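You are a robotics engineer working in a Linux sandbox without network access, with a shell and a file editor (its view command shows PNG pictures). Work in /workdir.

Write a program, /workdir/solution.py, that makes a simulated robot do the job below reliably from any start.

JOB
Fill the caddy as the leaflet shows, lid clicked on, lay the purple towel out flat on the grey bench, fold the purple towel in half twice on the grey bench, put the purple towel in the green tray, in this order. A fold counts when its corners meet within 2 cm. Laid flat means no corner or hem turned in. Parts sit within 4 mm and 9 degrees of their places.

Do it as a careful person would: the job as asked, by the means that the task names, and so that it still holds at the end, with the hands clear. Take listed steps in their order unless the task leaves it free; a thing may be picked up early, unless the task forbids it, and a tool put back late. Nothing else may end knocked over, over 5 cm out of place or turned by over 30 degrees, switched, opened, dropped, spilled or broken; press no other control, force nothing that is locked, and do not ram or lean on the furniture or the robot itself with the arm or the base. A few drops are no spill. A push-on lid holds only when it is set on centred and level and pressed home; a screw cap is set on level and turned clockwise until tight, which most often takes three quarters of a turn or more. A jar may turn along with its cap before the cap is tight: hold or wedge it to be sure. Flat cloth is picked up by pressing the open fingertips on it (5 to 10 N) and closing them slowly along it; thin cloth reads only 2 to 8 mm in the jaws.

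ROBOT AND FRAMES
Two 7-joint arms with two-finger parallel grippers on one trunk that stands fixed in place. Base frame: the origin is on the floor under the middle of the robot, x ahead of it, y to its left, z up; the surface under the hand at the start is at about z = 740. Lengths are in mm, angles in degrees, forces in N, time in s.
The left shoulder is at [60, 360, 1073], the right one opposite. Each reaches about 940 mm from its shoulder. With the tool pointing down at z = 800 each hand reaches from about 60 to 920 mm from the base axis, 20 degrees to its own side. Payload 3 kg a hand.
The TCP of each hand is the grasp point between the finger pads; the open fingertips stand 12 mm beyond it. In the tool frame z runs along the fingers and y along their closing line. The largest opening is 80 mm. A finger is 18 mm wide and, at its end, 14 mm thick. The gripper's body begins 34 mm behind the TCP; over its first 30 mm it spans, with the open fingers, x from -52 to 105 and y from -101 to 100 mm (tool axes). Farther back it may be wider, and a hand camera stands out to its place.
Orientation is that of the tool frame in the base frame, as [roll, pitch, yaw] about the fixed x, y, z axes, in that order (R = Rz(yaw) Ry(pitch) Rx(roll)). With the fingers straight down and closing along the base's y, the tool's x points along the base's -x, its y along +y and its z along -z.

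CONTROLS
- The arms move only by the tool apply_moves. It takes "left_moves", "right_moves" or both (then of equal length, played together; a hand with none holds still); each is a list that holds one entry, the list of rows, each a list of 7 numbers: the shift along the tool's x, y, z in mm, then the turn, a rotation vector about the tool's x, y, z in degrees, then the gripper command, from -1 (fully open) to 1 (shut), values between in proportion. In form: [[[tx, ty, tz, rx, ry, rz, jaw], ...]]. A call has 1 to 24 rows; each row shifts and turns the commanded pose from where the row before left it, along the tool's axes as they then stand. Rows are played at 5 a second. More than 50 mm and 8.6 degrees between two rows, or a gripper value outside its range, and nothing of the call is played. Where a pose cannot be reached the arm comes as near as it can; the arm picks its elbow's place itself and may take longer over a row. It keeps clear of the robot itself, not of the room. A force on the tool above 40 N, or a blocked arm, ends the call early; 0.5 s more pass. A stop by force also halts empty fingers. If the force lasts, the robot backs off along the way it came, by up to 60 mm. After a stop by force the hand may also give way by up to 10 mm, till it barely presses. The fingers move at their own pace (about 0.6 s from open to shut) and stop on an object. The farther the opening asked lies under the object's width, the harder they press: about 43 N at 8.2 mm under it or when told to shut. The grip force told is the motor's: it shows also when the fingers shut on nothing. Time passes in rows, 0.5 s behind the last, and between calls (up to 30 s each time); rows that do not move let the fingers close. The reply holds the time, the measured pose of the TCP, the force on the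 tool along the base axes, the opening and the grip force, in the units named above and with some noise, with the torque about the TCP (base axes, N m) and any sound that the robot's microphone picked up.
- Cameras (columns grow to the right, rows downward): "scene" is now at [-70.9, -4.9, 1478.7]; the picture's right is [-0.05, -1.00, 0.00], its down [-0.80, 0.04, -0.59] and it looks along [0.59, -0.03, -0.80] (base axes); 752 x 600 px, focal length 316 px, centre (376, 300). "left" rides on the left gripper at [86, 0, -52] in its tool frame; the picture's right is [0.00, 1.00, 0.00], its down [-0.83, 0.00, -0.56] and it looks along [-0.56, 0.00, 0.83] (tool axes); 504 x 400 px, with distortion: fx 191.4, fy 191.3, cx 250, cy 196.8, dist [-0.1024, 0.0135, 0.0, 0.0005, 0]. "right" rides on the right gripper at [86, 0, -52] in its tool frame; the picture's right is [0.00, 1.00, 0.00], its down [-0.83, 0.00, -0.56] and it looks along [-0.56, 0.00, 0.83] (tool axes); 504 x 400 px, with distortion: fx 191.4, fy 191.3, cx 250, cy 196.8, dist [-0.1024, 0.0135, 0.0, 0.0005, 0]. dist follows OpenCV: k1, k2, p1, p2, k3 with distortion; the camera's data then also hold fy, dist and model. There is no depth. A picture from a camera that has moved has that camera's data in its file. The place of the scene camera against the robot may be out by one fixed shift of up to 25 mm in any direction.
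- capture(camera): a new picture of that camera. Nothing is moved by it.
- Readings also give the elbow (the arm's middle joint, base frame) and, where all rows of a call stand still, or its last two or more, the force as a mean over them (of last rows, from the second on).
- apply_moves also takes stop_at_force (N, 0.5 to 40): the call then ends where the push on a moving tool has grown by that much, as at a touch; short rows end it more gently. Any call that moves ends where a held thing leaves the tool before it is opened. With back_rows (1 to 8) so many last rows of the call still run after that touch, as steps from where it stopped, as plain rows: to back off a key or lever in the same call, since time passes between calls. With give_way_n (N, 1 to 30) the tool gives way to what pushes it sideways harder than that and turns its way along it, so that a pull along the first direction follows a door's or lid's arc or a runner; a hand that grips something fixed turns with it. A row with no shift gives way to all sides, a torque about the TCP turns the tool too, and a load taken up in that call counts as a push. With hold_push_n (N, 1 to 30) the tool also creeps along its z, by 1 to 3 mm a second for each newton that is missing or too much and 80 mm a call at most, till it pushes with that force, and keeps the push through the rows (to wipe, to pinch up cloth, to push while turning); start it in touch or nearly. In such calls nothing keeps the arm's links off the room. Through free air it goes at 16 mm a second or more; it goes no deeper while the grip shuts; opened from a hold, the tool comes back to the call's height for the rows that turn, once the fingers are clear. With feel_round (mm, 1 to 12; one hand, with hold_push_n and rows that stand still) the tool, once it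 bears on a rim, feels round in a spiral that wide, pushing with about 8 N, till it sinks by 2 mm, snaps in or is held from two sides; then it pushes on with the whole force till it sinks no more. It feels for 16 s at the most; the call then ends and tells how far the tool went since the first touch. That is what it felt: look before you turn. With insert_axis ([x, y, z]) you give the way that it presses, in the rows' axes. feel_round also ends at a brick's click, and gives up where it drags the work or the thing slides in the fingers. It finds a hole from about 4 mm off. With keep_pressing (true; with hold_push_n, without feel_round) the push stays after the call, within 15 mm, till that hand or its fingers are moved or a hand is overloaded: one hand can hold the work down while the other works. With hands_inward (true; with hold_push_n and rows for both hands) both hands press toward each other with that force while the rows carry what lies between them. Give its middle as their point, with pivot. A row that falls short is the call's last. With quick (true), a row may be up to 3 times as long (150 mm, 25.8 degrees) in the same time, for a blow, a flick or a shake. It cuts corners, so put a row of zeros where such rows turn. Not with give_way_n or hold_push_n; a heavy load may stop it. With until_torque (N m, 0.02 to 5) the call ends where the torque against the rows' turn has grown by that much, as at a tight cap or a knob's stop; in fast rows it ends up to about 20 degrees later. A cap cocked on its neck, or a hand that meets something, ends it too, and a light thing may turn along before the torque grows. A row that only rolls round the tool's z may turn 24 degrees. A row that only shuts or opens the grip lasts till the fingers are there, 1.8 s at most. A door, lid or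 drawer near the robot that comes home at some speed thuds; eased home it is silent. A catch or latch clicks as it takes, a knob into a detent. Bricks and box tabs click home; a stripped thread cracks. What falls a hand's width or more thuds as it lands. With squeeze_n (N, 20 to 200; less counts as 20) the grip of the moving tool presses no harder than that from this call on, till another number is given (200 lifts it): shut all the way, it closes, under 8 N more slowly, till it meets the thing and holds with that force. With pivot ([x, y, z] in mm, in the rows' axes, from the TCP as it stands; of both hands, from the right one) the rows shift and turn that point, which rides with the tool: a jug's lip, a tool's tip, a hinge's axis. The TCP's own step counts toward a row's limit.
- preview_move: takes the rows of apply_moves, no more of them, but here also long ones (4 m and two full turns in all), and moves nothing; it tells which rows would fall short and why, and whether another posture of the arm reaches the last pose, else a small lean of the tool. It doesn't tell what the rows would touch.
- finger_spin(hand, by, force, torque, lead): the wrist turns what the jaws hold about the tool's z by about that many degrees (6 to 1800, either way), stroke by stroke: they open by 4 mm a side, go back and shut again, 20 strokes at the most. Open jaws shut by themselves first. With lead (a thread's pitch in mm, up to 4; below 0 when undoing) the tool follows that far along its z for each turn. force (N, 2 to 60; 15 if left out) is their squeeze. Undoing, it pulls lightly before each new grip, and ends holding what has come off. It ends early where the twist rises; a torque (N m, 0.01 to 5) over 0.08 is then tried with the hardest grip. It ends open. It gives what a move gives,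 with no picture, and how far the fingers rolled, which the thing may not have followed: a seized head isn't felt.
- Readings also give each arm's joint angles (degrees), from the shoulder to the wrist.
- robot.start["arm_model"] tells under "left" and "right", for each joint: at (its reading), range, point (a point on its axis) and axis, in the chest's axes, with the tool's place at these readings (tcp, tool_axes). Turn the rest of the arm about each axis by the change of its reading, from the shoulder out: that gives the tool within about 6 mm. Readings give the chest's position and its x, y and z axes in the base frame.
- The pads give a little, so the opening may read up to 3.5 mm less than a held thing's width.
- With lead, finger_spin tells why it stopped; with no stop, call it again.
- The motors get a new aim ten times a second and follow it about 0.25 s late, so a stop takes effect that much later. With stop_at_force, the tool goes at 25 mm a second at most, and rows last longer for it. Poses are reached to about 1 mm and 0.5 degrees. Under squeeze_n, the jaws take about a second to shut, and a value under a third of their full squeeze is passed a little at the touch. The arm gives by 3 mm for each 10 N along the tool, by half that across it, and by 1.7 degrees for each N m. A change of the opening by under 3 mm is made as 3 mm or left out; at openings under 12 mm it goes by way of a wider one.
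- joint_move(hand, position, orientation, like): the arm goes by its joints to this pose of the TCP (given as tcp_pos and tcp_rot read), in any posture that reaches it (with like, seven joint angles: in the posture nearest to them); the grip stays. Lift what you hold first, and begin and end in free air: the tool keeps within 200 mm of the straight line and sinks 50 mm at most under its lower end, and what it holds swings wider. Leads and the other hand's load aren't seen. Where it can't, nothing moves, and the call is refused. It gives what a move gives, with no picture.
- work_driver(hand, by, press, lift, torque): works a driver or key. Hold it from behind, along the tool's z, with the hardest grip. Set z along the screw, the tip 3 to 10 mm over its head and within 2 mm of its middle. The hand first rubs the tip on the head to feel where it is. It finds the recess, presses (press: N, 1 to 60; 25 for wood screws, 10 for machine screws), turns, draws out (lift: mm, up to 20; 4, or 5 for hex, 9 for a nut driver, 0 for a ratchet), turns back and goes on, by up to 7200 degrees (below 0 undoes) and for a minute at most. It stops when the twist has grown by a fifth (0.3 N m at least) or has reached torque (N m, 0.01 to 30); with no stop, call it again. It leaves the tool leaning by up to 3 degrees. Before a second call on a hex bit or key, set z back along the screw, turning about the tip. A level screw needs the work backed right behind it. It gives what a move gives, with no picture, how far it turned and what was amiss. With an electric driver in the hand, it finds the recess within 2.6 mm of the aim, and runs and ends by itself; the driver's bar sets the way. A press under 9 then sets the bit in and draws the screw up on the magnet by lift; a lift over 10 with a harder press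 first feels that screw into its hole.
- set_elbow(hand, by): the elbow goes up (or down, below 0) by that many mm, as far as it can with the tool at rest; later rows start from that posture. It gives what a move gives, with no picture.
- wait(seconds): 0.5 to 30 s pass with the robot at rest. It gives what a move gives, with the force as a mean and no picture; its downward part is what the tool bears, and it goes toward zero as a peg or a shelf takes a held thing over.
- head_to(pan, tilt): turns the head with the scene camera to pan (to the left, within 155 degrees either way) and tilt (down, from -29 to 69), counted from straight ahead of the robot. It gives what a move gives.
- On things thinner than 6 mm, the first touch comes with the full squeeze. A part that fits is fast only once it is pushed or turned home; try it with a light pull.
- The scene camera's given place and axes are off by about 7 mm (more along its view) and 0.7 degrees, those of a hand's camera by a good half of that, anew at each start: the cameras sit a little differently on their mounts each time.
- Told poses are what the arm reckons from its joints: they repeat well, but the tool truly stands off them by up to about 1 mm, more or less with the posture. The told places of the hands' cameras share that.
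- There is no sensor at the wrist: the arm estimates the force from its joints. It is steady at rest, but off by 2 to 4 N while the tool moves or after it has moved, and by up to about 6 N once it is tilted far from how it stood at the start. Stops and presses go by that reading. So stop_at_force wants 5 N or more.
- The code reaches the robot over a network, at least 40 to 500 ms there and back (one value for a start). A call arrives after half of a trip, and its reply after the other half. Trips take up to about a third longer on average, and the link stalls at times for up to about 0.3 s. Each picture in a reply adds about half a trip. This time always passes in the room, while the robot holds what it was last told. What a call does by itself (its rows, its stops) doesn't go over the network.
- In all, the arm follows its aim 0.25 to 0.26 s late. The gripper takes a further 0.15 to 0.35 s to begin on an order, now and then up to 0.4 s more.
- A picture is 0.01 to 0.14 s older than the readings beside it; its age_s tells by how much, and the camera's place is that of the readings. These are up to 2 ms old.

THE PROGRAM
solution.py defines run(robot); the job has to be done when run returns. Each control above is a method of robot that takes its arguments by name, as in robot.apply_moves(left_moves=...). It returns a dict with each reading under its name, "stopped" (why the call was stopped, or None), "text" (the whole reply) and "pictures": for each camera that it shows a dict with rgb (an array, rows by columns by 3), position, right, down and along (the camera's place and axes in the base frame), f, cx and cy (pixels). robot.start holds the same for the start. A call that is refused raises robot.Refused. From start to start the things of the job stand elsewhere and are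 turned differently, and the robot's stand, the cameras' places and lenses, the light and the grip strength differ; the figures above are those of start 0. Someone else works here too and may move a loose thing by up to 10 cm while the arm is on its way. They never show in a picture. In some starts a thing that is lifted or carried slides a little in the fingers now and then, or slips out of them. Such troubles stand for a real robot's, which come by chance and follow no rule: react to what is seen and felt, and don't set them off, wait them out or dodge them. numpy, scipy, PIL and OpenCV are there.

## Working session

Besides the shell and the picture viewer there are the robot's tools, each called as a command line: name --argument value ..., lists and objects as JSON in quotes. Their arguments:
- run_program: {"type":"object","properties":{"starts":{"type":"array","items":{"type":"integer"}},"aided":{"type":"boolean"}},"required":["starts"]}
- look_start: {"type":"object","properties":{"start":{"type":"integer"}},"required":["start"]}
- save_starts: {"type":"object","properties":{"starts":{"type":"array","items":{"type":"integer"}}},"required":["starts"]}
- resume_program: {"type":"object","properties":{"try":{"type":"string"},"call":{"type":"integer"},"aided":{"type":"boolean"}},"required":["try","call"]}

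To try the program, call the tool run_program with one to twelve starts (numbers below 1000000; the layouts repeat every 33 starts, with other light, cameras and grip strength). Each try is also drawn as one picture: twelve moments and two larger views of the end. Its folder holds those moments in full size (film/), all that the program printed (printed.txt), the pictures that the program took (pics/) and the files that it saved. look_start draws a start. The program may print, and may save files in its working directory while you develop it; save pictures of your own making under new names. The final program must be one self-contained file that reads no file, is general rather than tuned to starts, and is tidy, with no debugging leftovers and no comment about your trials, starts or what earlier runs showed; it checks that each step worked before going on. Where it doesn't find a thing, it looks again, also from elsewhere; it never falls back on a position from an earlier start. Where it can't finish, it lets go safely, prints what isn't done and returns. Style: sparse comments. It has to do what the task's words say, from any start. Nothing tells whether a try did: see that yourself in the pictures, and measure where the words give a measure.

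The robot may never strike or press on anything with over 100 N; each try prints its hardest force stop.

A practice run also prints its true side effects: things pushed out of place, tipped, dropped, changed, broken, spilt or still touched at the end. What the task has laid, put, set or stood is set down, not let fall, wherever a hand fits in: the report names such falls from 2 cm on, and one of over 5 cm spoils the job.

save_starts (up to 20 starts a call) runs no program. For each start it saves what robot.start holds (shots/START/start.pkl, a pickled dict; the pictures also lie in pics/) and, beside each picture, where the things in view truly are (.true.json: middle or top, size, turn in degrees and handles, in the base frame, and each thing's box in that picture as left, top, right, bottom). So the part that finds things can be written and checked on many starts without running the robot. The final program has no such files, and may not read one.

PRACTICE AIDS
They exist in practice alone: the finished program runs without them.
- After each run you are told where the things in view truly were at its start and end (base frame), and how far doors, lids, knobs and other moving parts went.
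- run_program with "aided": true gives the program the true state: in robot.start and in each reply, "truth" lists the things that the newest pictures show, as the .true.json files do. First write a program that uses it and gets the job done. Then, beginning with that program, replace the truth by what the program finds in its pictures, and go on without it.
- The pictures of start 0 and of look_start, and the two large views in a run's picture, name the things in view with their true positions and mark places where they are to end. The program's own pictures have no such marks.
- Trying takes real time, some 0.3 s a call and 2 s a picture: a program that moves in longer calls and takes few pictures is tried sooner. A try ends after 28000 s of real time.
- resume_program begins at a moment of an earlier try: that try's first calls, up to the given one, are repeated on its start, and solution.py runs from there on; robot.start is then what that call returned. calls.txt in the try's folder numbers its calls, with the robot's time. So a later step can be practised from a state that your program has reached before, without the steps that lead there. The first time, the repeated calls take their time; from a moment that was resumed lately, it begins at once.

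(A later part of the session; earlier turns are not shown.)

```bash
cd /workdir && cat src/45_search.py src/50_parts.py && sed -n 1,250p src/60_filling.py
```

```text
# ---------------------------------------------------------------- finding things

class Thing:
    """Its frame stands in the middle of its foot."""

    def __init__(self, name, pieces):
        self.name, self.pieces, self.pose = name, pieces, None
        self.points = np.vstack([piece.points for piece in pieces])
        self.height = float(self.points[:, 2].max())
        self.middle = vec(0, 0, self.height / 2)

    def stencils(self, rest, cell):
        """For each coloured piece: its colour, its height, and a stencil that answers to it as seen from above."""
        half = int(np.abs(rest(self.points)[:, :2]).max() / cell) + 6
        covered = np.zeros((2 * half + 1, 2 * half + 1), np.uint8)
        for piece in sorted(self.pieces, key=lambda piece: (-rest(piece.points)[:, 2].max(), piece.solid)):
            points = rest(piece.points)
            whole = cv2.fillConvexPoly(covered * 0, ((points[hull_order(points), :2] / cell + half) * 16).astype(np.int32), 1, cv2.LINE_8, 4)
            inside, around = whole & ~covered, cv2.dilate(whole, np.ones((9, 9))) - cv2.dilate(whole, np.ones((3, 3)))
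            covered |= whole
            if piece.colour and inside.sum() > 0.3 * whole.sum():
                yield piece.colour, round(points[:, 2].mean() / 3) * 3, (inside / inside.sum() - 0.8 * around / around.sum()).astype(np.float32)

    def search(self, views, room, turns, spread, cell=2.5):
        """The likeliest pose of the thing lying or standing in one of these ways, and how well it fits."""
        grid = np.stack(np.meshgrid(np.arange(250, 740, cell), np.arange(-650, 200, cell)), -1)
        floor = room.level(grid.reshape(-1, 2)).reshape(grid.shape[:2])
        maps, rests = {}, [Pose(-vec((R @ self.middle)[:2], (self.points @ R.T)[:, 2].min()), R) for R in turns]

        def evidence(colour, height):
            total, count = 0, 0
            for view in views:
                pixels = view.pixels(np.dstack([grid, floor + height]))
                within = np.all((pixels > 0) & (pixels < [view.val.shape[1], 0.82 * view.val.shape[0]]), axis=-1)
                light = np.clip(view.val / np.percentile(view.val, 80) - 0.5, 0, 1) if colour in PALE else 1
                total, count = total + within * view.sample(view.likeness(colour) * light, pixels), count + within
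            return (total / np.maximum(count, 1)).astype(np.float32)

        best, which = np.full(floor.shape, -1.0), np.zeros(floor.shape, int)
        for i, rest in enumerate(rests):
            answer = 0
            for colour, height, stencil in self.stencils(rest, cell):
                if (colour, height) not in maps:
                    maps[colour, height] = evidence(colour, height)
                answer = answer + cv2.filter2D(maps[colour, height], -1, stencil)
            best, which = np.maximum(best, answer), np.where(answer > best, i, which)
        for _, pose in room.screens(self.name, "caddy", "jar" if self.name == "lid" else ""):
            best[np.linalg.norm(grid - pose.p[:2], axis=-1) < 12] = -1
        found = []
        for _ in range(3):
            at = np.unravel_index(best.argmax(), best.shape)
            pose = rests[which[at]].shifted(vec(grid[at], floor[at]))
            found.append(fit(self.pieces, pose, views, spread, room.screens(self.name), Pose(pose(self.middle))))
            best[np.linalg.norm(grid - grid[at], axis=-1) < 18] = -1
        return max(found, key=lambda one: one[1])


# ---------------------------------------------------------------- the caddy and its parts

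CADDY_HEIGHT = 28.0
ANY_WAY = tuple(range(0, 360, 15))
STANDING, LOOSE, IN_SOCKET = (6, 6, 0.3, 0.2, 0.2, 6), (6, 6, 5, 6, 6, 6), (1.5, 1.5, 0.3, 3, 3, 2)


class Part(Thing):
    """Once a part is in place its frame lies like the caddy's, but for one of its turns.

    grip is the height that the fingertips go down to; a grasp is a yaw, a shift along the part and a width."""

    def __init__(self, name, pieces, pocket, depth, grip, grasps, turns=ANY_WAY, period=None, socket=None):
        super().__init__(name, pieces)
        self.depth, self.grip, self.grasps, self.turns, self.period, self.socket = depth, grip, grasps, turns, period, socket
        self.seat = vec(pocket, CADDY_HEIGHT - depth)
        self.pin = socket is not None

    def upright(self):
        return [yawed(angle) for angle in range(0, self.period or 1, 10)]

    def toppled(self):
        droop = 5.5 if self.name == "brush" else 0
        step = 4 if self.height > 100 else 12
        return [yawed(angle) @ turn([0, 90 - droop, 0]) for angle in range(0, 360, step)]


def all_round(width):
    return [(yaw, 0, width) for yaw in ANY_WAY]


def make_caddy():
    def pocket(x, y, *half):
        return Piece((cuboid(*half, CADDY_HEIGHT) if half[1:] else ring(half[0], CADDY_HEIGHT)) + [x, y, 0])

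    return Thing("caddy", [Piece(cuboid(50, 105, 0, CADDY_HEIGHT), "wood"), pocket(-20, 72, 22), pocket(-20, 12, 13.5, 13.5), pocket(-20, -60, 13, 36),
                           pocket(28, 78, 3, 10.5), pocket(28, 30, 4), pocket(28, -16, 5.5), pocket(28, -72, 13)])


def make_parts():
    """In the leaflet's order."""
    jar = [Piece(lathe((1, 19.5), (3, 20), (27, 20)), "white"), Piece(lathe((27, 18.6), (34.5, 18.6)), "white"), Piece(ring(16.2, 35), "cream")]
    lid = [Piece(lathe((0, 21), (11, 21), (12.3, 20.3)), "leaf"), Piece(ring(16, 12.5), "white")]
    bottle = [Piece(cuboid(12.5, 12.5, 1, 35.5), "amber"), Piece(lathe((40, 8), (66, 7.5)), "white")]
    stick = [Piece(lathe((0, 1.2), (8, 2.5), (105, 2.5), (110, 1)), "wood")]
    file = [Piece(np.vstack([cuboid(2, 9, 0, 106), cuboid(1.5, 5.5, 110.5)]), "red")]
    brush = [Piece(lathe((1, 10.8), (42, 11)), "maroon"), Piece(lathe((42, 11), (63, 17), (73, 15.4)), "pink")]
    pen = [Piece(lathe((0, 2.8), (35, 4), (85, 3.9)), "blue"), Piece(lathe((85, 3.3), (100, 1.3))), Piece(lathe((100, 0.7), (111, 0.7)))]
    block_grasps = [(yaw, shift, 24) for yaw in (90, 270) for shift in (0, -18, 18)] + [(0, 0, 70), (180, 0, 70)]
    return [
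        Part("jar", jar, (-20, 72), 12, 15, all_round(40)),
        Part("lid", lid, (-20, 72), -17, 2, all_round(42)),
        Part("block", [Piece(cuboid(11.8, 34.8, 0.3, 24), "mint")], (-20, -60), 12, 15.5, block_grasps, (0, 180), 180),
        Part("bottle", bottle, (-20, 12), 12, 46, all_round(15), (0,), 90),
        Part("stick", stick, (28, 30), 24, 72, all_round(5), socket=0),
        Part("file", file, (28, 78), 24, 72, [(0, 0, 18), (180, 0, 18)], (0, 180), 180, socket=38),
        Part("brush", brush, (28, -72), 12, 54, all_round(33)),
        Part("pen", pen, (28, -16), 24, 70, all_round(8), socket=-39),
    ]


class Grasp:
    def __init__(self, part, yaw, shift, width, pitch, higher):
        sag = TIP * abs(np.cos(np.radians(pitch))) + 9 * abs(np.sin(np.radians(pitch)))
        self.tool = Pose([0, shift, part.grip + higher + sag], down(yaw, pitch))
        self.width, self.opening = width, min(80.0, width + 11)
        self.cost = 0.15 * abs(pitch) + 0.1 * abs(shift) + 0.2 * higher + 18 * (width > 60)
        self.shut = 0.76 * width if part.name == "block" else 0.0

    def holds(self, hand):
        if self.shut:
            return hand.grip > 2.5
        return max(2.0, self.width - 5) < hand.gap < self.width + 2


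FOUND = 0.38


class Filling:
    """Puts the parts into the caddy with the right hand."""

    def __init__(self, rig, room):
        self.hand, self.room = rig.right, room
        self.caddy, self.holder = make_caddy(), Thing("holder", [Piece(cuboid(15, 54, 0, 22), "white")])
        self.parts = {part.name: part for part in make_parts()}
        self.inside, self.views, self.closest, self.lost_at = {}, [], [], {}
        self.label_known = self.clicked = False

    def look(self, point, turns=()):
        """A picture from this point, by one of the given turns of the tool or else by one that is easy to reach."""
        bearing = heading(point[:2] - self.hand.chain.shoulder[:2])
        turns = [*turns, *(down(bearing + yaw, pitch) for yaw in (0, 45, -45, 90) for pitch in (20, 35, 5))]
        self.views.append(self.room.look_from(self.hand, [eye_at(point, R) for R in turns]))
        return self.views[-1]

    # -------- the work place

    def survey(self):
        room = self.room
        room.things["unseen"] = [Prism(cuboid(300, 800, 870) + [550, 0, 0])]
        room.floors["board"] = Prism(cuboid(300, 300, BENCH + 8) + [500, -350, 0])
        self.find_caddy([vec(380, y, 1060) for y in (-310, -200, -400, -50)])
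        board = self.caddy.pose * Pose([-105, 0, 0])
        room.wall = board.p[1] - 290
        room.floors["board"] = Prism(board(cuboid(165, 120, 0)))
        behind = Pose(vec(self.caddy.pose.p[:2], 0))
        room.things["behind"] = [Prism(behind(cuboid(150, 600, 810) + [235, 300, 0]))]
        room.things["behind"] += [Prism(behind(cuboid(100, 400, top) + [x + 100, 380, 0])) for x, top in ((110, 880), (135, 950), (160, 1010))]
        self.look(board([-100, 20, 270]), [down(0, 15)])
        self.place_parts(board, self.views[-2:])
        room.forget("unseen")
        self.calibrate()
        self.place_parts(self.caddy.pose * Pose([-105, 0, 0]), self.views[-6:-4])

    def find_caddy(self, stations):
        for station in stations:
            view = self.look(station, [down(0, 10)])
            self.room.floors.pop("caddy", None)
            pose, score = self.caddy.search([view], self.room, [yawed(angle) for angle in range(-90, 90, 6)], (9, 9, 0.3, 0.2, 0.2, 6))
            if score > 0.5:
                return self.set_caddy(pose)
        raise Trouble("the caddy is not to be seen")

    def refind_caddy(self):
        self.find_caddy([self.flat_caddy()([-130, y, 280]) for y in (0, 100)])
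        self.track_caddy(self.room.look_from(self.hand, [self.flat_caddy() * Pose([0, 0, 150], down(0, 20))]))

    def set_caddy(self, pose):
        self.caddy.pose = pose
        self.room.floors["caddy"] = Prism(pose(self.caddy.points))
        self.room.seen["caddy"] = [(self.caddy.pieces[0], pose)]
        for name, local in self.inside.items():
            self.room.note(self.parts[name], pose * local)

    def flat_caddy(self):
        return Pose(vec(self.caddy.pose.p[:2], self.room.floors["board"].top), yawed(heading(self.caddy.pose.R[:, 0])))

    def track_caddy(self, view, screens=()):
        screens = [*self.room.screens("caddy"), *screens]
        pose, score = fit(self.caddy.pieces, self.flat_caddy(), [view], (3, 3, 0.5, 0.2, 0.2, 2), screens, reaches=(5, 2.5, 1.2, 1))
        if score > 0.6:
            self.set_caddy(pose)
        return score > 0.6

    def calibrate(self):
        """Works out how the camera sits on the hand from four views of the caddy."""
        for _ in range(2):
            stations = [Pose([x, y, 142], down(yaw, pitch)) for x, y, yaw, pitch in ((0, -20, -70, 0), (32, 0, 0, 0), (0, 20, 80, 0), (0, 0, 0, 20))]
            views = [self.room.look_from(self.hand, [self.flat_caddy() * pose, self.flat_caddy() * stations[3]]) for pose in stations]
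            self.views += views
            for pieces, reaches in ((self.caddy.pieces[:1], (9, 6, 4)), (self.caddy.pieces, (2.5, 1.5, 1))):
                self.caddy.pose, score = fit(pieces, self.flat_caddy(), views, (9, 9, 0.2, 0.1, 0.1, 3), self.room.screens("caddy"), None, reaches, True)
            if score > 0.8:
                return self.set_caddy(self.caddy.pose)
            self.hand.mount = np.zeros(6)
            self.find_caddy([self.caddy.pose([-150, y, 300]) for y in (0, 100)])
        raise Trouble("the caddy cannot be measured")

    def place_parts(self, board, views):
        """A first idea of where the holder and all the parts stand."""
        room, pins = self.room, [part for part in self.parts.values() if part.pin]
        room.note(self.holder, board * Pose([-136, -60, 0]))
        for _ in range(2):
            for part in pins:
                room.note(part, self.holder.pose * Pose([0, part.socket, 2]))
            room.note(self.holder, fit(self.holder.pieces, self.holder.pose, views, (2, 2, 0.1, 0.1, 0.1, 0.5), room.screens("holder"), reaches=(3, 1.5))[0])
        self.review(views, 1.0)

    def review(self, views, doubt=0.35):
        """Seeks out the loose parts that these views do not show where they were."""
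        room = self.room
        for part in (self.parts[name] for name in ("block", "brush", "bottle", "lid", "jar") if name not in self.inside):
            old = fit(part.pieces, part.pose, views, STANDING, room.screens(part.name))[1] if part.name in room.seen else 0
            if old < doubt:
                pose, score = part.search(views, room, part.upright(), STANDING)
                if score > (0.3 if doubt == 1 else max(0.45, old + 0.25)):
                    self.label_known &= part.name != "bottle"
                    room.note(part, pose)

    def overlook(self):
        view = self.look(self.flat_caddy()([-190, 10, 260]), [down(0, 20)])
        if not self.track_caddy(view):
            self.refind_caddy()
        self.review([view])

    # -------- finding a part

    def measure(self, part, views):
        """The pose that suits these views, near where the part is thought to be, and how well it does."""
        screens, pose = self.room.screens(part.name), part.pose
        if part.pin and pose.tilt < 30:
            return fit(part.pieces, pose, views, IN_SOCKET, screens, Pose(pose([0, 0, 22])), (9, 5, 2.5, 1.2, 1))
        anchor = Pose(pose(part.middle))
        seeds = [pose * Pose([0, 0, 0], yawed(angle)) for angle in ((0, -20, 20) if part.period == 90 and pose.tilt < 30 else (0,))]
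        if pose.tilt > 60 and part.pin:
            seeds.append(pose * Pose([0, 0, part.height], turn([180, 0, 0])))
        firm = max((fit(part.pieces, seed, views, STANDING, screens, anchor) for seed in seeds), key=lambda one: one[1])
        loose = fit(part.pieces, firm[0], views, LOOSE, screens, anchor, (9, 6, 3, 1.5, 1))
        return loose if loose[1] > firm[1] + (0.14 if len(views) == 1 else 0.06) else firm

    def close_look(self, part):
        """Measures a part from above, and from the side too where that is needed."""
        pose, views = part.pose, []
        in_caddy, top = self.room.floors["caddy"].aside(pose.p[None])[0] < 0, pose(part.points)[:, 2].max()
        if part.pin and pose.tilt < 30:
            stations = [(vec(pose.p[:2] + [-65 if in_caddy else 65, y], pose.p[2] + 195), down(0, 10 if in_caddy else 36)) for y in (35, -35)]
        else:
            middle = pose(part.middle)[:2]
            stations = [(vec(middle, top + 105), down(self.hand.yaw, 12)), (vec(middle + [-70 if middle[0] > 400 else 60, 25], top + 100), down(0, 15))]
        for point, R in stations:
            views.append(self.look(point, [R]))
            if in_caddy:
                self.track_caddy(views[-1])
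            pose, score = self.measure(part, views)
            if score < 0.15 or score > 0.5 and not in_caddy and pose.tilt < (8 if part.pin else 1):
                break
        if score > FOUND:
            self.closest = views
            self.room.note(part, pose)
        return score > FOUND

    def candidates(self, part, views):
        """Poses in which a part may have come to rest, the likeliest first."""
        room, found = self.room, []
        seats = [self.caddy.pose * Pose(part.seat)] * (part.name != "lid" or "jar" in self.inside)
        for seat in seats + ([self.holder.pose * Pose([0, part.socket, 2])] if part.pin else []):
            part.pose = seat
            found.append(self.measure(part, views))
        if not part.pin:
            found.append(part.search(views, room, part.upright(), STANDING))
        found = [(pose, score + 0.08) for pose, score in found]
        if part.name not in ("block", "lid"):
            found.append(part.search(views, room, part.toppled(), LOOSE))
        return [pose for pose, score in sorted(found, key=lambda one: -one[1]) if score > 0.33]

    def find(self, part):
        """Looks closely at a part, and all round for it if it is not where it was."""
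        room = self.room
        if part.name in room.seen and self.close_look(part):
            return
        self.inside.pop(part.name, None)
        room.forget(part.name)
        self.label_known &= part.name != "bottle"
        stations = [self.flat_caddy()([x, y, 270]) for x, y in ((-170, -40), (-110, 80), (-10, 0), (-200, 120), (-110, 270), (-130, -110))]
        if part.name in self.lost_at:
            place = self.lost_at.pop(part.name)
            stations = [vec(place + step, BENCH + 230) for step in ([-45, 45], [25, -15])] + stations
        room.things["unseen"] = [Prism(cuboid(300, 800, BENCH + 36 + part.height) + [550, 0, 0])]
        try:
            before = self.look(stations[0], [down(0, 20)])
            for station in stations[1:]:
                views = [before, self.look(station, [down(0, 20)])]
                before = views[1]
                for pose in self.candidates(part, views):
                    room.note(part, pose)
                    if self.close_look(part):
                        return
                    room.forget(part.name)
        finally:
            room.forget("unseen")
        raise Trouble(f"the {part.name} is not to be seen")

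    def find_label(self, bottle):
        """Turns the bottle's frame so that the face with the label is the one at -x."""
        label, glass = (np.c_[np.full(21, -12.5), lattice((-7.5, 7.5), heights, step=2.5)] for heights in ((22.5, 27.5), (12, 17)))
        screens, plain = self.room.screens(), set()
        views = [view for view in self.views[-12:] if norm(view.camera().p - bottle.pose.p) < 220]
        for corner in (45, 225, 135, 315, 0, 180, None):
            for view in views:
                pose, score = fit(bottle.pieces, bottle.pose, [view], (1, 1, 0.1, 0.1, 0.1, 1), self.room.screens("bottle"), reaches=(2,))
                for angle in range(0, 360, 90):
                    points = (pose * Pose([0, 0, 0], yawed(angle)))(np.vstack([label, glass]))
                    pixels = view.pixels(points)
                    upper, lower = np.median(view.sample(view.sat, pixels.reshape(2, -1, 2)), axis=1)
                    if score > 0.33 and lower > 0.5 and area(pixels[hull_order(pixels[:21])]) > 25 and view.shows(points, screens).all():
                        plain |= {angle} if upper > 0.85 * lower else set(range(0, 360, 90)) - {angle} if upper < 0.6 * lower else set()
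            if len(plain) == 3:
                self.room.note(bottle, bottle.pose * Pose([0, 0, 0], yawed(540 - sum(plain))))
                self.label_known = True
                return
            if corner is not None:
                plain = plain if len(plain) < 4 else set()
                away = heading(bottle.pose.R[:, 0]) + corner
                views = [self.look(bottle.pose([0, 0, 140]) + vec(105 * toward(away), 0), [down(away + 180, pitch) for pitch in (-10, 10)])]
        raise Trouble("the bottle's label is not to be seen")

    def targets(self, part):
        """The poses in which a part is rightly in the caddy, in the caddy's frame."""
        seat = part.seat if part.name != "lid" else self.inside["jar"].p + [0, 0, 29]
        return [Pose(seat, yawed(angle)) for angle in part.turns]

    def in_place(self, part):
        local = self.caddy.pose.inv() * part.pose
        point = [0, 0, part.depth] if part.pin else part.middle
        miss = local(point) - self.targets(part)[0](point)
        askew = abs(wrap(heading(local.R[:, 0]), 360 / len(part.turns))) if part.period else 0
        proven = {"lid": self.clicked, "bottle": self.label_known, "stick": local.tilt < 4.5}.get(part.name, True)
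        return proven and norm(miss[:2]) < 3.5 and abs(miss[2]) < 3 and max(local.tilt, askew) < 7

    # -------- moving a part

    def strain(self, pose, grasp, but):
        clear = self.room.clearance(pose(gripper_points(grasp.opening)), but)
        facing = wrap(heading(np.cross(pose.R[:, 1], UP)) - 45) + 45
        return np.inf if clear < 1.5 else 15 - min(clear, 15) + 30 * (clear < 3) + 0.02 * abs(facing)

    def awkwardness(self, pose):
        twist = self.room.posture_for(self.hand, [pose.shifted(60 * UP), pose])[1]
        return 0 if twist < TAME else 6 + twist / 20

    def grasps(self, part):
        lying = part.pose.tilt > 45
        pitches = (45, 60, 75, 90, -45) if lying else (0, 12, 22, 32, 42, 52, -15, -30)
        for pitch, (yaw, shift, width), higher in itertools.product(pitches, part.grasps, (0, 10, 20) if part.pin and not lying else (0,)):
            grasp = Grasp(part, yaw, shift, width, pitch, higher)
            if lying:
                pick = part.pose * grasp.tool
                if abs(pick.R[2, 1]) > 0.12 or pick.R[2, 2] > -0.6:
                    continue
                fingers = pick(gripper_points(grasp.opening))
                grasp.tool = part.pose.inv() * pick.shifted(UP * max(0, (self.room.level(fingers) + 1.2 - fingers[:, 2]).max()))
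            yield grasp
```

```bash
cd /workdir && sed -n 251,470p src/60_filling.py; cat src/80_job.py
```

```text
    def plan(self, part, goals):
        """The easiest grasp with which the part can be picked up and brought to one of the goals: its cost, itself, and that goal."""
        but, best, tries = [part.name, "jar" if part.name == "lid" else ""], (np.inf, None, None), 0
        picks = [(grasp.cost + self.strain(part.pose * grasp.tool, grasp, [part.name]), grasp) for grasp in self.grasps(part)]
        for cost, grasp in sorted(picks, key=lambda one: one[0]):
            if cost >= best[0] - 2 or tries > 12:
                break
            pick = part.pose * grasp.tool
            cost += self.awkwardness(pick)
            if cost < best[0]:
                tries += best[1] is not None
                costs = [cost + self.strain(goal * grasp.tool, grasp, but) + 0.02 * norm(pick.offset_to(goal * grasp.tool)[3:]) for goal in goals]
                for i in np.argsort(costs)[:4]:
                    if costs[i] < best[0]:
                        best = min(best, (costs[i] + self.awkwardness(goals[i] * grasp.tool), grasp, goals[i]), key=lambda plan: plan[0])
        return best

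    def free_places(self, part):
        if part.pin:
            return [self.holder.pose * Pose([0, part.socket, 2], yawed(angle)) for angle in part.turns]
        board = self.room.floors["board"]
        places = lattice(*zip(board.hull.min(0), board.hull.max(0)), step=12)
        prisms = self.room.obstacles([part.name]) + [self.room.floors["caddy"]]
        space = np.min([prism.aside(places) for prism in prisms] + [-1.6 * board.aside(places)], axis=0)
        return [Pose(vec(places[space.argmax()], board.top), yawed(angle)) for angle in ANY_WAY]

    def still_there(self, part, view):
        pose, score = self.measure(part, [*self.closest, view])
        there = score > 0.3 and self.measure(part, [view])[1] > 0.2 and norm(pose(part.middle) - part.pose(part.middle)) < 4
        if there and (part.pin or part.pose.tilt > 1):
            self.room.note(part, pose)
        return there

    def pick_up(self, part, grasp):
        """Returns the part's pose in the tool's frame, or None if it was not caught."""
        hand, room = self.hand, self.room
        pick = part.pose * grasp.tool
        rise = (part.pose(part.points)[:, 2].max() + 12 - pick(gripper_points(0))[:, 2].min()) * UP
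        hand.jaws(grasp.opening)
        room.travel(hand, pick.shifted(rise), [pick], 12, [part.name])
        if not self.still_there(part, hand.look()):
            return None
        pick = part.pose * grasp.tool
        hand.settle(pick.shifted(rise))
        if hand.move(pick, stop_at_force=8)["stopped"] and hand.pose.p[2] > pick.p[2] + 3:
            hand.move(pick.shifted(rise))
            return None
        hand.settle(pick)
        held = grasp.tool.inv().shifted(hand.pose.inv()(pick.p) * [1, 0, 1])
        hand.jaws(grasp.shut, grasp.shut)
        if not grasp.holds(hand):
            self.let_go(part, grasp)
            return None
        self.inside.pop(part.name, None)
        room.forget(part.name)
        hand.load = held(part.points)
        hand.move(pick.shifted((45 if part.pin else 22) * UP), mm=16)
        return held

    def in_hand(self, part, grasp, held, view):
        """Where the part really is in the fingers, which squash it a little, and how well it was seen."""
        tool, squash = view.tool, [1, min(1.0, (self.hand.gap + 1) / grasp.width), 1]
        pieces = [Piece(held.inv()(held(piece.points) * squash), piece.colour) for piece in part.pieces]
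        spread = (1.5, 0.3, 1.5, 0.3, 1.5, 2 if part.name == "bottle" else 0.3)
        pose, score = fit(pieces, tool * held, [view], spread, self.room.screens(), tool, (5, 2.5, 1.2, 1))
        return tool.inv() * pose, score

    def let_go(self, part, grasp):
        hand = self.hand
        hand.load = np.empty((0, 3))
        hand.move((hand.pose.shifted(0.3 * UP), hand.opening), *[(hand.pose.shifted(0.3 * UP), grasp.opening)] * 3)
        hand.move(hand.aim.shifted((part.height - part.grip + 20) * UP), mm=20)

    def carry(self, part, grasp, put, height):
        """Brings the held part that high over where it is to go."""
        for _ in range(3):
            if grasp.holds(self.hand):
                reply = self.room.travel(self.hand, put.shifted(height * UP), [put], 12, ["jar"] * (part.name == "lid"), 30)
                if reply and not reply["stopped"]:
                    break
        if not grasp.holds(self.hand):
            raise Slip

    def lower_in(self, put, depth, tries=22):
        """Lowers the held part into a hole. Where it meets the rim, it tries next where the hole most likely is."""
        hand = self.hand
        sideways = unit(put.R[:2, 1])
        steps = lattice((-8, 8), (-4, 4), step=0.4)
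        places, odds = steps @ [across(sideways), sideways], (1 + ((steps / [2.2, 1.2]) ** 2).sum(1)) ** -2
        for _ in range(tries):
            trial = put.shifted(vec(places[odds.argmax()], 0))
            hand.move(trial.shifted((depth + 5) * UP))
            hand.settle(trial.shifted((depth + 5) * UP), 0.5)
            hand.move(trial.shifted(-UP), mm=3, stop_at_force=6)
            miss = hand.pose.p - put.p
            if miss[2] < 4:
                return True
            odds *= 1 - 0.97 * np.exp(-(np.linalg.norm(places - miss[:2], axis=1) / 1.1) ** 3)
            odds[np.linalg.norm(places - (trial.p - put.p)[:2], axis=1) < 0.5] *= 0.3
            hand.move(hand.aim.shifted(4 * UP))
        return False

    def set_down(self, part, grasp, held, goal):
        put = goal * held.inv()
        self.carry(part, grasp, put, 28 if part.pin else 12)
        if part.pin:
            self.lower_in(put, 20)
        else:
            self.hand.move(put.shifted(-4 * UP), mm=4, stop_at_force=6)
        self.room.note(part, goal)
        self.let_go(part, grasp)

    def put_in(self, part, grasp, held, target):
        hand, room = self.hand, self.room
        if part.pin:
            seen, score = self.in_hand(part, grasp, held, hand.look())
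            held = seen if score > 0.3 else held
        for _ in range(3):
            self.carry(part, grasp, self.caddy.pose * target * held.inv(), 14 if part.name == "lid" else part.depth + (20 if part.pin else 6))
            view = hand.look()
            if self.track_caddy(view, [(piece, view.tool * held) for piece in part.pieces if piece.solid]):
                break
            self.refind_caddy()
        seen, score = self.in_hand(part, grasp, held, view)
        if score > 0.3 and part.name != "stick" and (part.pin or norm(seen.p - held.p) > 1.5):
            held = seen
        put = self.caddy.pose * target * held.inv()
        if part.name == "lid":
            self.lower_in(put, 9, 1)
            self.press_lid()
        elif not self.lower_in(put, part.depth):
            return self.set_down(part, grasp, held, min(self.free_places(part), key=lambda goal: self.strain(goal * held.inv(), grasp, [part.name])))
        if not grasp.holds(hand):
            raise Slip
        if part.name == "stick":
            self.lean(hand.pose * held)
        self.inside[part.name] = Pose(target.p, target.R)
        room.note(part, self.caddy.pose * self.inside[part.name])
        self.let_go(part, grasp)

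    def press_lid(self):
        hand = self.hand
        way = (hand.aim.R.T @ -UP).tolist()
        self.clicked = "snap" in hand.move(*[hand.aim] * 12, hold_push_n=28, insert_axis=way)["text"]
        if not self.clicked:
            hand.move(hand.pose.shifted(UP))
            self.clicked = "snap" in hand.move(*[hand.aim] * 4, hold_push_n=28, feel_round=4, insert_axis=way)["text"]

    def lean(self, stick):
        """Rests the stick lightly against the side of its wide hole, so that it cannot fall over to the far side."""
        hand = self.hand
        sideways = hand.pose.R[:, 1]
        rim = Pose(stick([0, 0, 24]))
        leant = rim * Pose(2.3 * sideways, turn(1.3 * np.cross(UP, sideways))) * rim.inv() * hand.pose
        hand.move(hand.pose.shifted(2.5 * UP), leant.shifted(2.5 * UP), leant, leant)

    def transfer(self, part, dearest):
        """Takes the part to its pocket if that can be done in one go, else to a place where it is easier to grasp."""
        cost, grasp, goal = np.inf, None, None
        if part.name != "bottle" or self.label_known:
            cost, grasp, goal = self.plan(part, [self.caddy.pose * target for target in self.targets(part)])
        aside = self.plan(part, self.free_places(part)) if cost > 40 else (np.inf, None, None)
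        direct = cost <= aside[0] + 20
        cost, grasp, goal = (cost, grasp, goal) if direct else aside
        if cost > dearest:
            raise Trouble(f"there is no room to grasp the {part.name}")
        try:
            held = self.pick_up(part, grasp)
            if held is not None and direct:
                self.put_in(part, grasp, held, self.caddy.pose.inv() * goal)
            elif held is not None:
                self.set_down(part, grasp, held, goal)
        except Slip:
            self.lost_at[part.name] = self.hand.pose.p[:2]
        finally:
            if len(self.hand.load):
                if grasp.holds(self.hand):
                    self.hand.move(self.hand.aim.at_height(BENCH + 10), mm=5, stop_at_force=6)
                self.let_go(part, grasp)

    def install(self, part, dearest):
        if part.name == "lid" and "jar" not in self.inside:
            raise Trouble("the jar is not in the caddy")
        self.overlook()
        for tries_left in range(6, -1, -1):
            self.find(part)
            if part.name == "bottle" and part.pose.tilt < 30 and not self.label_known:
                self.find_label(part)
            if self.in_place(part):
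                self.inside[part.name] = self.caddy.pose.inv() * part.pose
                return
            if tries_left:
                self.transfer(part, dearest)
        raise Trouble(f"the {part.name} does not sit in its place")

    def disturbed(self):
        """The parts that no longer show where they were put."""
        views = [self.look(self.caddy.pose([x, y, 215]), [down(0, 15)]) for x, y in ((-75, -35), (-75, 35))]
        self.track_caddy(views[-1])
        placed = [self.parts[name] for name in self.inside if name != "jar" or "lid" not in self.inside]
        return [part for part in placed if fit(part.pieces, part.pose, views, IN_SOCKET, self.room.screens(part.name), reaches=(2, 1))[1] < 0.3]

    def run(self):
        """A part that is hemmed in by others waits until they are out of the way."""
        self.survey()
        waiting, troubles = list(self.parts.values()), {}
        for dearest in (60, 150, 150):
            for part in waiting[:]:
                try:
                    self.install(part, dearest)
                    waiting.remove(part)
                except Trouble as trouble:
                    troubles[part.name] = str(trouble)
            waiting += [part for part in self.disturbed() if part not in waiting]
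            if not waiting:
                return
        raise Trouble(", ".join(troubles.get(part.name, f"the {part.name} may be out of place") for part in waiting))


# ---------------------------------------------------------------- the job

def stand_clear(rig, room):
    """Sets down what a hand may still hold, and takes both hands away."""
    for hand in (rig.left, rig.right):
        try:
            if hand.opening == 0 and hand.gap > 1.3:
                hand.move(hand.aim.at_height(BENCH + 25), mm=5, stop_at_force=6)
                hand.move(*[(hand.aim, min(80, hand.gap + 20))] * 3, hand.aim.shifted(60 * UP))
            room.park(hand)
        except (Trouble, rig.robot.Refused):
            hand.move(hand.aim.at_height(max(hand.aim.p[2], BENCH + 200)))


def run(robot):
    rig = Rig(robot)
    room = Room(rig)
    undone = []
    for name, stage in (("filling the caddy", Filling), ("folding the towel and putting it away", Folding)):
        stand_clear(rig, room)
        try:
            stage(rig, room).run()
        except (Trouble, robot.Refused) as trouble:
            undone.append(f"{name}: {trouble}")
    stand_clear(rig, room)
    say("Not done: " + "; ".join(undone) if undone else "Done.")
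```

```bash
cd /workdir && cat src/70_towel.py
```

```text
# ---------------------------------------------------------------- the towel

LENGTH, WIDTH = 335.0, 278.0
PURPLE, GREEN = (268, 22, 0.17), (140, 32, 0.11)
FROM_HEM, FROM_SIDE = 19.5, 22.0


class Patch:
    """The outline of something flat, anticlockwise and in steps of 2 mm, with the smallest box round it."""

    def __init__(self, edge):
        edge = ndimage.gaussian_filter1d(edge, 1.0, axis=0, mode="wrap")
        edge = edge if cv2.contourArea(edge.astype(np.float32), True) > 0 else edge[::-1]
        edge = np.vstack([edge, edge[:1]])
        run = vec(0, np.cumsum(np.linalg.norm(np.diff(edge, axis=0), axis=1)))
        self.edge = np.stack([np.interp(np.arange(0, run[-1], 2), run, axis) for axis in edge.T], 1)
        self.frame(wrap(cv2.minAreaRect(self.edge.astype(np.float32))[2], 90))

    def frame(self, yaw):
        self.yaw, self.axes = yaw, yawed(yaw)[:2, :2]
        local = self.edge @ self.axes
        self.low, self.high = np.percentile(local, 2, axis=0), np.percentile(local, 98, axis=0)
        self.size, self.centre = self.high - self.low, self.axes @ (self.low + self.high) / 2
        return self

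    def side(self, outward, offset=0.0):
        """Where the outline is met on going outward from the middle, or from a point that is offset from it."""
        start = self.centre + offset
        along = (self.edge - start) @ outward
        near = (np.abs((self.edge - start) @ across(outward)) < 30) & (along > 0)
        return start + outward * (np.median(along[near]) if near.any() else along.max())

    def bluntness(self):
        """How far the outline stays away from the corners of its box."""
        local = self.edge @ self.axes
        return max(np.linalg.norm(local - corner, axis=1).min() for corner in itertools.product(*zip(self.low, self.high)))

    def corners(self):
        """For each square corner: how far along the outline it lies, its point, and the heading that halves it."""
        ahead, behind = (np.roll(self.edge, k, 0) - self.edge for k in (-16, 16))
        angles = np.degrees(np.arctan2(behind[:, 1], behind[:, 0]) - np.arctan2(ahead[:, 1], ahead[:, 0])) % 360
        found = []
        for i in np.flatnonzero((angles == ndimage.minimum_filter1d(angles, 31, mode="wrap")) & (np.abs(angles - 90) < 35)):
            arms = [self.edge.take(i + sense * np.arange(4, 22), 0, mode="wrap") for sense in (1, -1)]
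            ways = [unit(arm[-6:].mean(0) - arm[:6].mean(0)) for arm in arms]
            if abs(ways[0] @ ways[1]) < 0.6:
                normals = np.array([across(way) for way in ways])
                point = np.linalg.solve(normals, [arm.mean(0) @ normal for arm, normal in zip(arms, normals)])
                if norm(point - self.edge[i]) < 10:
                    found.append((2.0 * i, point, heading(ways[0] + ways[1])))
        return found

    def near_corners(self):
        """The left and the right corner of a short hem that lies open towards the robot, or None."""
        pairs = []
        for (start, left, left_inward), (end, right, right_inward) in itertools.permutations(self.corners(), 2):
            excess, askew = (end - start) % (2 * len(self.edge)) - WIDTH, wrap(heading(left - right) - 90)
            if abs(excess) < 30 and norm(left - right) > 180 and abs(askew) < 60:
                pairs.append((abs(excess) + abs(askew) / 3, (left, left_inward), (right, right_inward)))
        return min(pairs, key=lambda pair: pair[0])[1:] if pairs else None


def leaning(pose, way, lean):
    """The pose with the hand's body tipped towards a way, so that the fingers point back."""
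    return Pose(pose.p, turn(vec(lean * across(way), 0)) @ pose.R)


class Folding:
    """Spreads the towel beside the board, folds it twice and draws it into the tray."""

    V = dict(e1=-10.5, lean1=40, t2=30, lean2=12, z2=56, on2=-6, aside2=-2, t3=31)

    def __init__(self, rig, room):
        self.rig, self.room, self.hands = rig, room, (rig.left, rig.right)
        board = room.floors["board"].hull
        self.near, self.board_edge = board[:, 0].min() + 5, board[:, 1].max()
        self.middle = self.board_edge + 18 + WIDTH / 2
        self.towel = self.tray = None
        self.steady = False

    def choose_lane(self):
        """Between the board and the tray, and not too near the right shoulder."""
        spare = self.see_tray().edge[:, 1].min() - self.board_edge - WIDTH
        wish = max(30, self.rig.right.chain.shoulder[1] + 150 - self.board_edge)
        self.middle = self.board_edge + max(8, min(wish, spare - 36)) + WIDTH / 2

    # -------- looking

    def observe(self, hand, colour, centre, height, level):
        """The outline of the largest thing of a colour, looking again until the whole of it shows."""
        self.room.park(self.hands[hand is self.rig.left])
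        for step in ((0, 0), (0, 0), (0, 120), (100, -60), (0, 0)):
            eye = vec(centre + step, BENCH + height)
            view = self.room.look_from(hand, [eye_at(eye, down(yaw, 20)) for yaw in (0, -25 * hand.chain.side)])
            for blob in blobs(view.coloured(*colour), 1500)[:1]:
                patch = Patch(view.on_level(outline(blob), BENCH + level))
                around = patch.centre + 1.06 * (patch.edge - patch.centre)
                if view.shows(np.c_[around, np.full(len(around), BENCH + level)]).all():
                    return patch
                centre = patch.centre
            height = min(height + 60, 440)
        return None

    def see_towel(self, centre, height=340, level=5, hand=None):
        before, self.towel = self.towel, self.observe(hand or self.rig.right, PURPLE, centre, height, level)
        if self.towel is None:
            raise Trouble("the towel is not to be seen")
        self.steady = before is not None and norm(before.centre - self.towel.centre) + norm(before.size - self.towel.size) < 5
        return self.towel

    def see_tray(self):
        centre = self.tray.centre if self.tray else vec(self.near + 165, self.middle + 330)
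        for height in (330, 420):
            tray = self.observe(self.rig.left, GREEN, centre, height, 17)
            if tray and np.abs(np.sort(tray.size) - [210, 250]).max() < 18:
                self.tray = tray
                return tray
        raise Trouble("the tray is not to be seen")

    def unmoved(self, hand):
        """Whether the towel's edge still runs past this hand where it was seen."""
        view, edge = hand.look(), self.towel.edge
        normals = np.array([unit(across(step)) for step in np.roll(edge, -4, 0) - np.roll(edge, 4, 0)])
        close = np.linalg.norm(edge - view.tool.p[:2], axis=1) < 85
        shares = []
        for inset in (10, -14):
            points = np.c_[edge + inset * normals, np.full(len(edge), BENCH + 6)][close]
            points = points[view.shows(points)]
            shares.append(view.sample(view.coloured(*PURPLE), view.pixels(points)[None]).mean() if len(points) else 0.5)
        return shares[0] > 0.8 and shares[1] < 0.35

    # -------- holding

    @staticmethod
    def above(hand, pose, height):
        """A pose that much higher, and far enough from the shoulder for the elbow's range."""
        away = pose.p[:2] - hand.chain.shoulder[:2]
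        return pose.shifted(vec(unit(away) * max(0, 340 - norm(away)), height))

    def pinch(self, strokes, opening, least):
        """Presses the open fingers on the cloth, closes them slowly while each hand goes through its stroke, and lifts a little."""
        for hand in self.hands:
            if hand not in strokes:
                self.room.park(hand)
        for hand, (first, last) in reversed(strokes.items()):
            hand.jaws(opening)
            self.room.travel(hand, self.above(hand, first, 80), [first.shifted(20 * UP), first, last])
        if not (self.steady or all(self.unmoved(hand) for hand in strokes)):
            raise Slip
        self.rig.move({hand: [first.shifted(20 * UP), first] for hand, (first, _) in strokes.items()}, mm=25)
        shares = vec(np.zeros(4), np.linspace(0, 1, int(opening / 3.3))[1:], 1, 1)
        ways = {hand: [(first.nudged(share * first.offset_to(last)).shifted(0.1 * (i % 2) * first.R[:, 0]), opening * (1 - share))
                       for i, share in enumerate(shares)] for hand, (first, last) in strokes.items()}
        if self.rig.move(ways, hold_push_n=7.5)["stopped"]:
            self.rig.move({hand: [(hand.aim, 0)] * 3 for hand in strokes})
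        self.carry({hand: [hand.aim.at_height(BENCH + 48)] for hand in strokes}, 15, least)

    @staticmethod
    def scoop(edge, inward, depth, opening, leans, level, gap):
        """A stroke in which one finger pins the cloth that far in, while the other sweeps its edge up against it."""
        upright = Pose(vec(edge + depth * inward, BENCH + level), down(wrap(heading(across(inward)), 180)))
        side = np.sign(upright.R[:2, 1] @ inward)
        return [leaning(upright, inward, -lean) * Pose([0, -side * width / 2, -TIP]) for lean, width in zip(leans, (opening, gap))]

    def carry(self, ways, mm, least=1.3):
        if self.rig.move(ways, mm=mm)["stopped"] or any(hand.gap < least for hand in ways):
            raise Slip

    def let_go(self, hands, opening):
        self.rig.move({hand: [(hand.aim, opening)] * 3 + [self.above(hand, hand.aim, 70)] for hand in hands}, mm=25)

    def abreast(self, stations):
        """Ways for both hands along the towel's sides; a station is an x, a height and a lean towards the far side."""
        return {hand: [leaning(Pose([x, self.middle + hand.chain.side * (WIDTH / 2 - FROM_SIDE + 2), BENCH + z], down(-90 * hand.chain.side)), toward(0), lean)
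                       for x, z, lean in stations] for hand in self.hands}

    def trail(self, hand):
        """Lays the towel down by the one corner that is held, so that its hems come into view."""
        side = hand.chain.side
        way = [(330, -30, 1160), (300, -15, 1110), (35, 115, BENCH + 22)]
        hand.move(*[Pose([self.near + x, self.middle + side * y, z], down(-60 * side)) for x, y, z in way], mm=25)
        self.let_go([hand], 45)

    def recover(self):
        """Sets down whatever the fingers still hold."""
        holding = [hand for hand in self.hands if hand.opening == 0 and hand.gap > 1.3]
        for hand in self.hands:
            if hand not in holding:
                hand.move((self.above(hand, hand.aim, 40), 45))
                self.room.park(hand)
        if len(holding) == 1 and holding[0].aim.p[2] > BENCH + 130:
            self.trail(holding[0])
        elif holding:
            self.rig.move({hand: [hand.aim.at_height(BENCH + 30)] for hand in holding}, mm=20)
            self.let_go(holding, 45)

    def attempt(self, step, *things):
        try:
            step(*things)
            return True
        except Slip:
            self.recover()
            return False

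    # -------- the steps

    def lies_flat(self, towel):
        return np.abs(towel.size - [LENGTH + 2, WIDTH + 1]).max() < 10 and towel.bluntness() < 18 and area(towel.edge) > 0.95 * LENGTH * WIDTH

    def spread(self, towel):
        """Hangs the towel by its near corners and drapes it on the bench from the far side."""
        corners = towel.near_corners()
        if corners is None:
            return self.shake_out(towel)
        strokes = {}
        for hand, (point, inward) in zip(self.hands, corners):
            ahead = inward + 45 * hand.chain.side
            along = ahead - 90 * hand.chain.side
            strokes[hand] = [Pose(vec(point + FROM_HEM * toward(ahead) + FROM_SIDE * toward(along), BENCH + 19), down(along))] * 2
        self.pinch(strokes, 40, 3.0)
        x = self.near + 42
        self.carry(self.abreast([(x + 130, 355, 0), (x + 322, 355, 0)]), 32)
        self.carry(self.abreast([(x + 305, 310, 0), (x + 250, 287, 0), (x, 45, 20)]), 20)
        self.rig.move({hand: [(hand.aim, 60)] * 3 for hand in self.hands})
        self.rig.move(self.abreast([(x - 7, 32, 15), (x - 52, 25, 15)]), mm=15)
        self.rig.move({hand: [self.above(hand, hand.aim, 70)] for hand in self.hands}, mm=25)

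    def shake_out(self, towel):
        """Where no hem lies open: draws the towel out by one corner, or by its nearest point."""
        tip = towel.edge[towel.edge[:, 0].argmin()]
        _, point, inward = min(towel.corners(), key=lambda corner: corner[1][0], default=(0, tip, heading(towel.centre - tip)))
        hand = self.hands[int(point[1] < towel.centre[1])]
        self.pinch({hand: [Pose(vec(point + 30 * toward(inward), BENCH + 19), down(wrap(inward + 90, 180)))] * 2}, 40, 3.0)
        self.trail(hand)

    def fold_across(self, towel):
        """Lifts the towel by the middle of its sides and lays the two hanging halves down on each other."""
        ahead, strokes = towel.axes[:, 0], {}
        for hand in self.hands:
            outward = hand.chain.side * towel.axes[:, 1]
            hems = [towel.side(sense * ahead, 95 * outward) for sense in (1, -1)]
            # The near half comes to lie on top, where it has the shorter way.
            on = (np.mean(hems, axis=0) - towel.centre) @ ahead + self.V["e1"]
            point = towel.side(outward) - FROM_SIDE * outward + on * ahead
            strokes[hand] = [Pose(vec(point, BENCH + 19), down(heading(-outward)))] * 2
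        self.pinch(strokes, 45, 3.0)
        x = self.near + 30
        self.carry(self.abreast([(self.near + LENGTH / 2, 190, 0), (x, 190, 15)]), 20)
        self.carry(self.abreast([(x + 15, 168, 15), (x + 60, 140, 15), (x + 175, 48, self.V["lean1"])]), 15)
        self.rig.move({hand: [(hand.aim, 25)] * 3 for hand in self.hands})
        self.rig.move(self.abreast([(x + 205, 75, self.V["lean1"]), (x + 190, 150, 15)]), mm=15)

    def fold_along(self, towel):
        """Carries the left end of the strip over to the right one."""
        hand, way, V = self.rig.right, -towel.axes[:, 1], self.V
        end = towel.side(-way) - 4 * towel.axes[:, 0]
        self.pinch({hand: self.scoop(end, way, V["t2"], V["t2"] + 8, (6, 12), 12, 5)}, V["t2"] + 8, 3.9)
        stop, lean = 255 + V["on2"], V["lean2"]
        stations = [(70, 90, 0), (WIDTH / 2, 110, 0.4 * lean), (stop - 25, 90, 0.8 * lean), (stop, V["z2"], lean)]
        self.carry({hand: [leaning(Pose(vec(end + on * way + V["aside2"] * on / stop * towel.axes[:, 0], BENCH + z), down(towel.yaw)), way, lean) for on, z, lean in stations]}, 20)
        hand.move(*[(hand.aim, 35)] * 3, hand.aim.shifted(vec(25 * way, 20)), hand.aim.shifted(vec(25 * way, 80)), mm=15)

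    def draw_in(self, towel, tray):
        """Takes the pack by its second fold and draws it over the tray's rim."""
        hand, way, inward = self.rig.left, towel.axes[:, 1], tray.axes[:, 1]
        self.pinch({hand: self.scoop(towel.side(way), -way, self.V["t3"], 45, (10, 25), 22, 10)}, 45, 6.5)
        rim = tray.size[1] / 2
        stations = [(-rim, 60)] * bool((tray.centre - hand.aim.p[:2]) @ inward > rim) + [(0, 60), (48, 42)]
        self.carry({hand: [hand.aim.at_height(BENCH + 60)] + [Pose(vec(tray.centre + on * inward, BENCH + z), down(tray.yaw)) for on, z in stations]}, 18)
        self.let_go([hand], 40)

    def run(self):
        self.choose_lane()
        lane, half = vec(self.near + LENGTH / 2, self.middle), vec(self.near + 125, self.middle)
        towel = self.see_towel(lane)
        for _ in range(5):
            if not self.lies_flat(towel):
                self.attempt(self.spread, towel)
                towel = self.see_towel(lane)
            elif self.attempt(self.fold_across, towel):
                towel = self.see_towel(half, 260, 8)
                if np.abs(towel.size - [LENGTH / 2, WIDTH]).max() < 35:
                    break
            else:
                towel = self.see_towel(lane)
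        else:
            raise Trouble("the towel could not be laid flat and folded")
        for _ in range(4):
            self.attempt(self.fold_along, towel)
            towel = self.see_towel(towel.centre - [0, 60], 260, 12)
            if towel.size[1] < WIDTH - 30:
                break
        for _ in range(3):
            self.attempt(self.draw_in, towel, self.see_tray())
            towel = self.see_towel(self.tray.centre, 300, 14, self.rig.left)
            if np.all(np.abs((towel.edge - self.tray.centre) @ self.tray.axes) < self.tray.size / 2):
                return
        raise Trouble("the towel does not lie in the tray")
```

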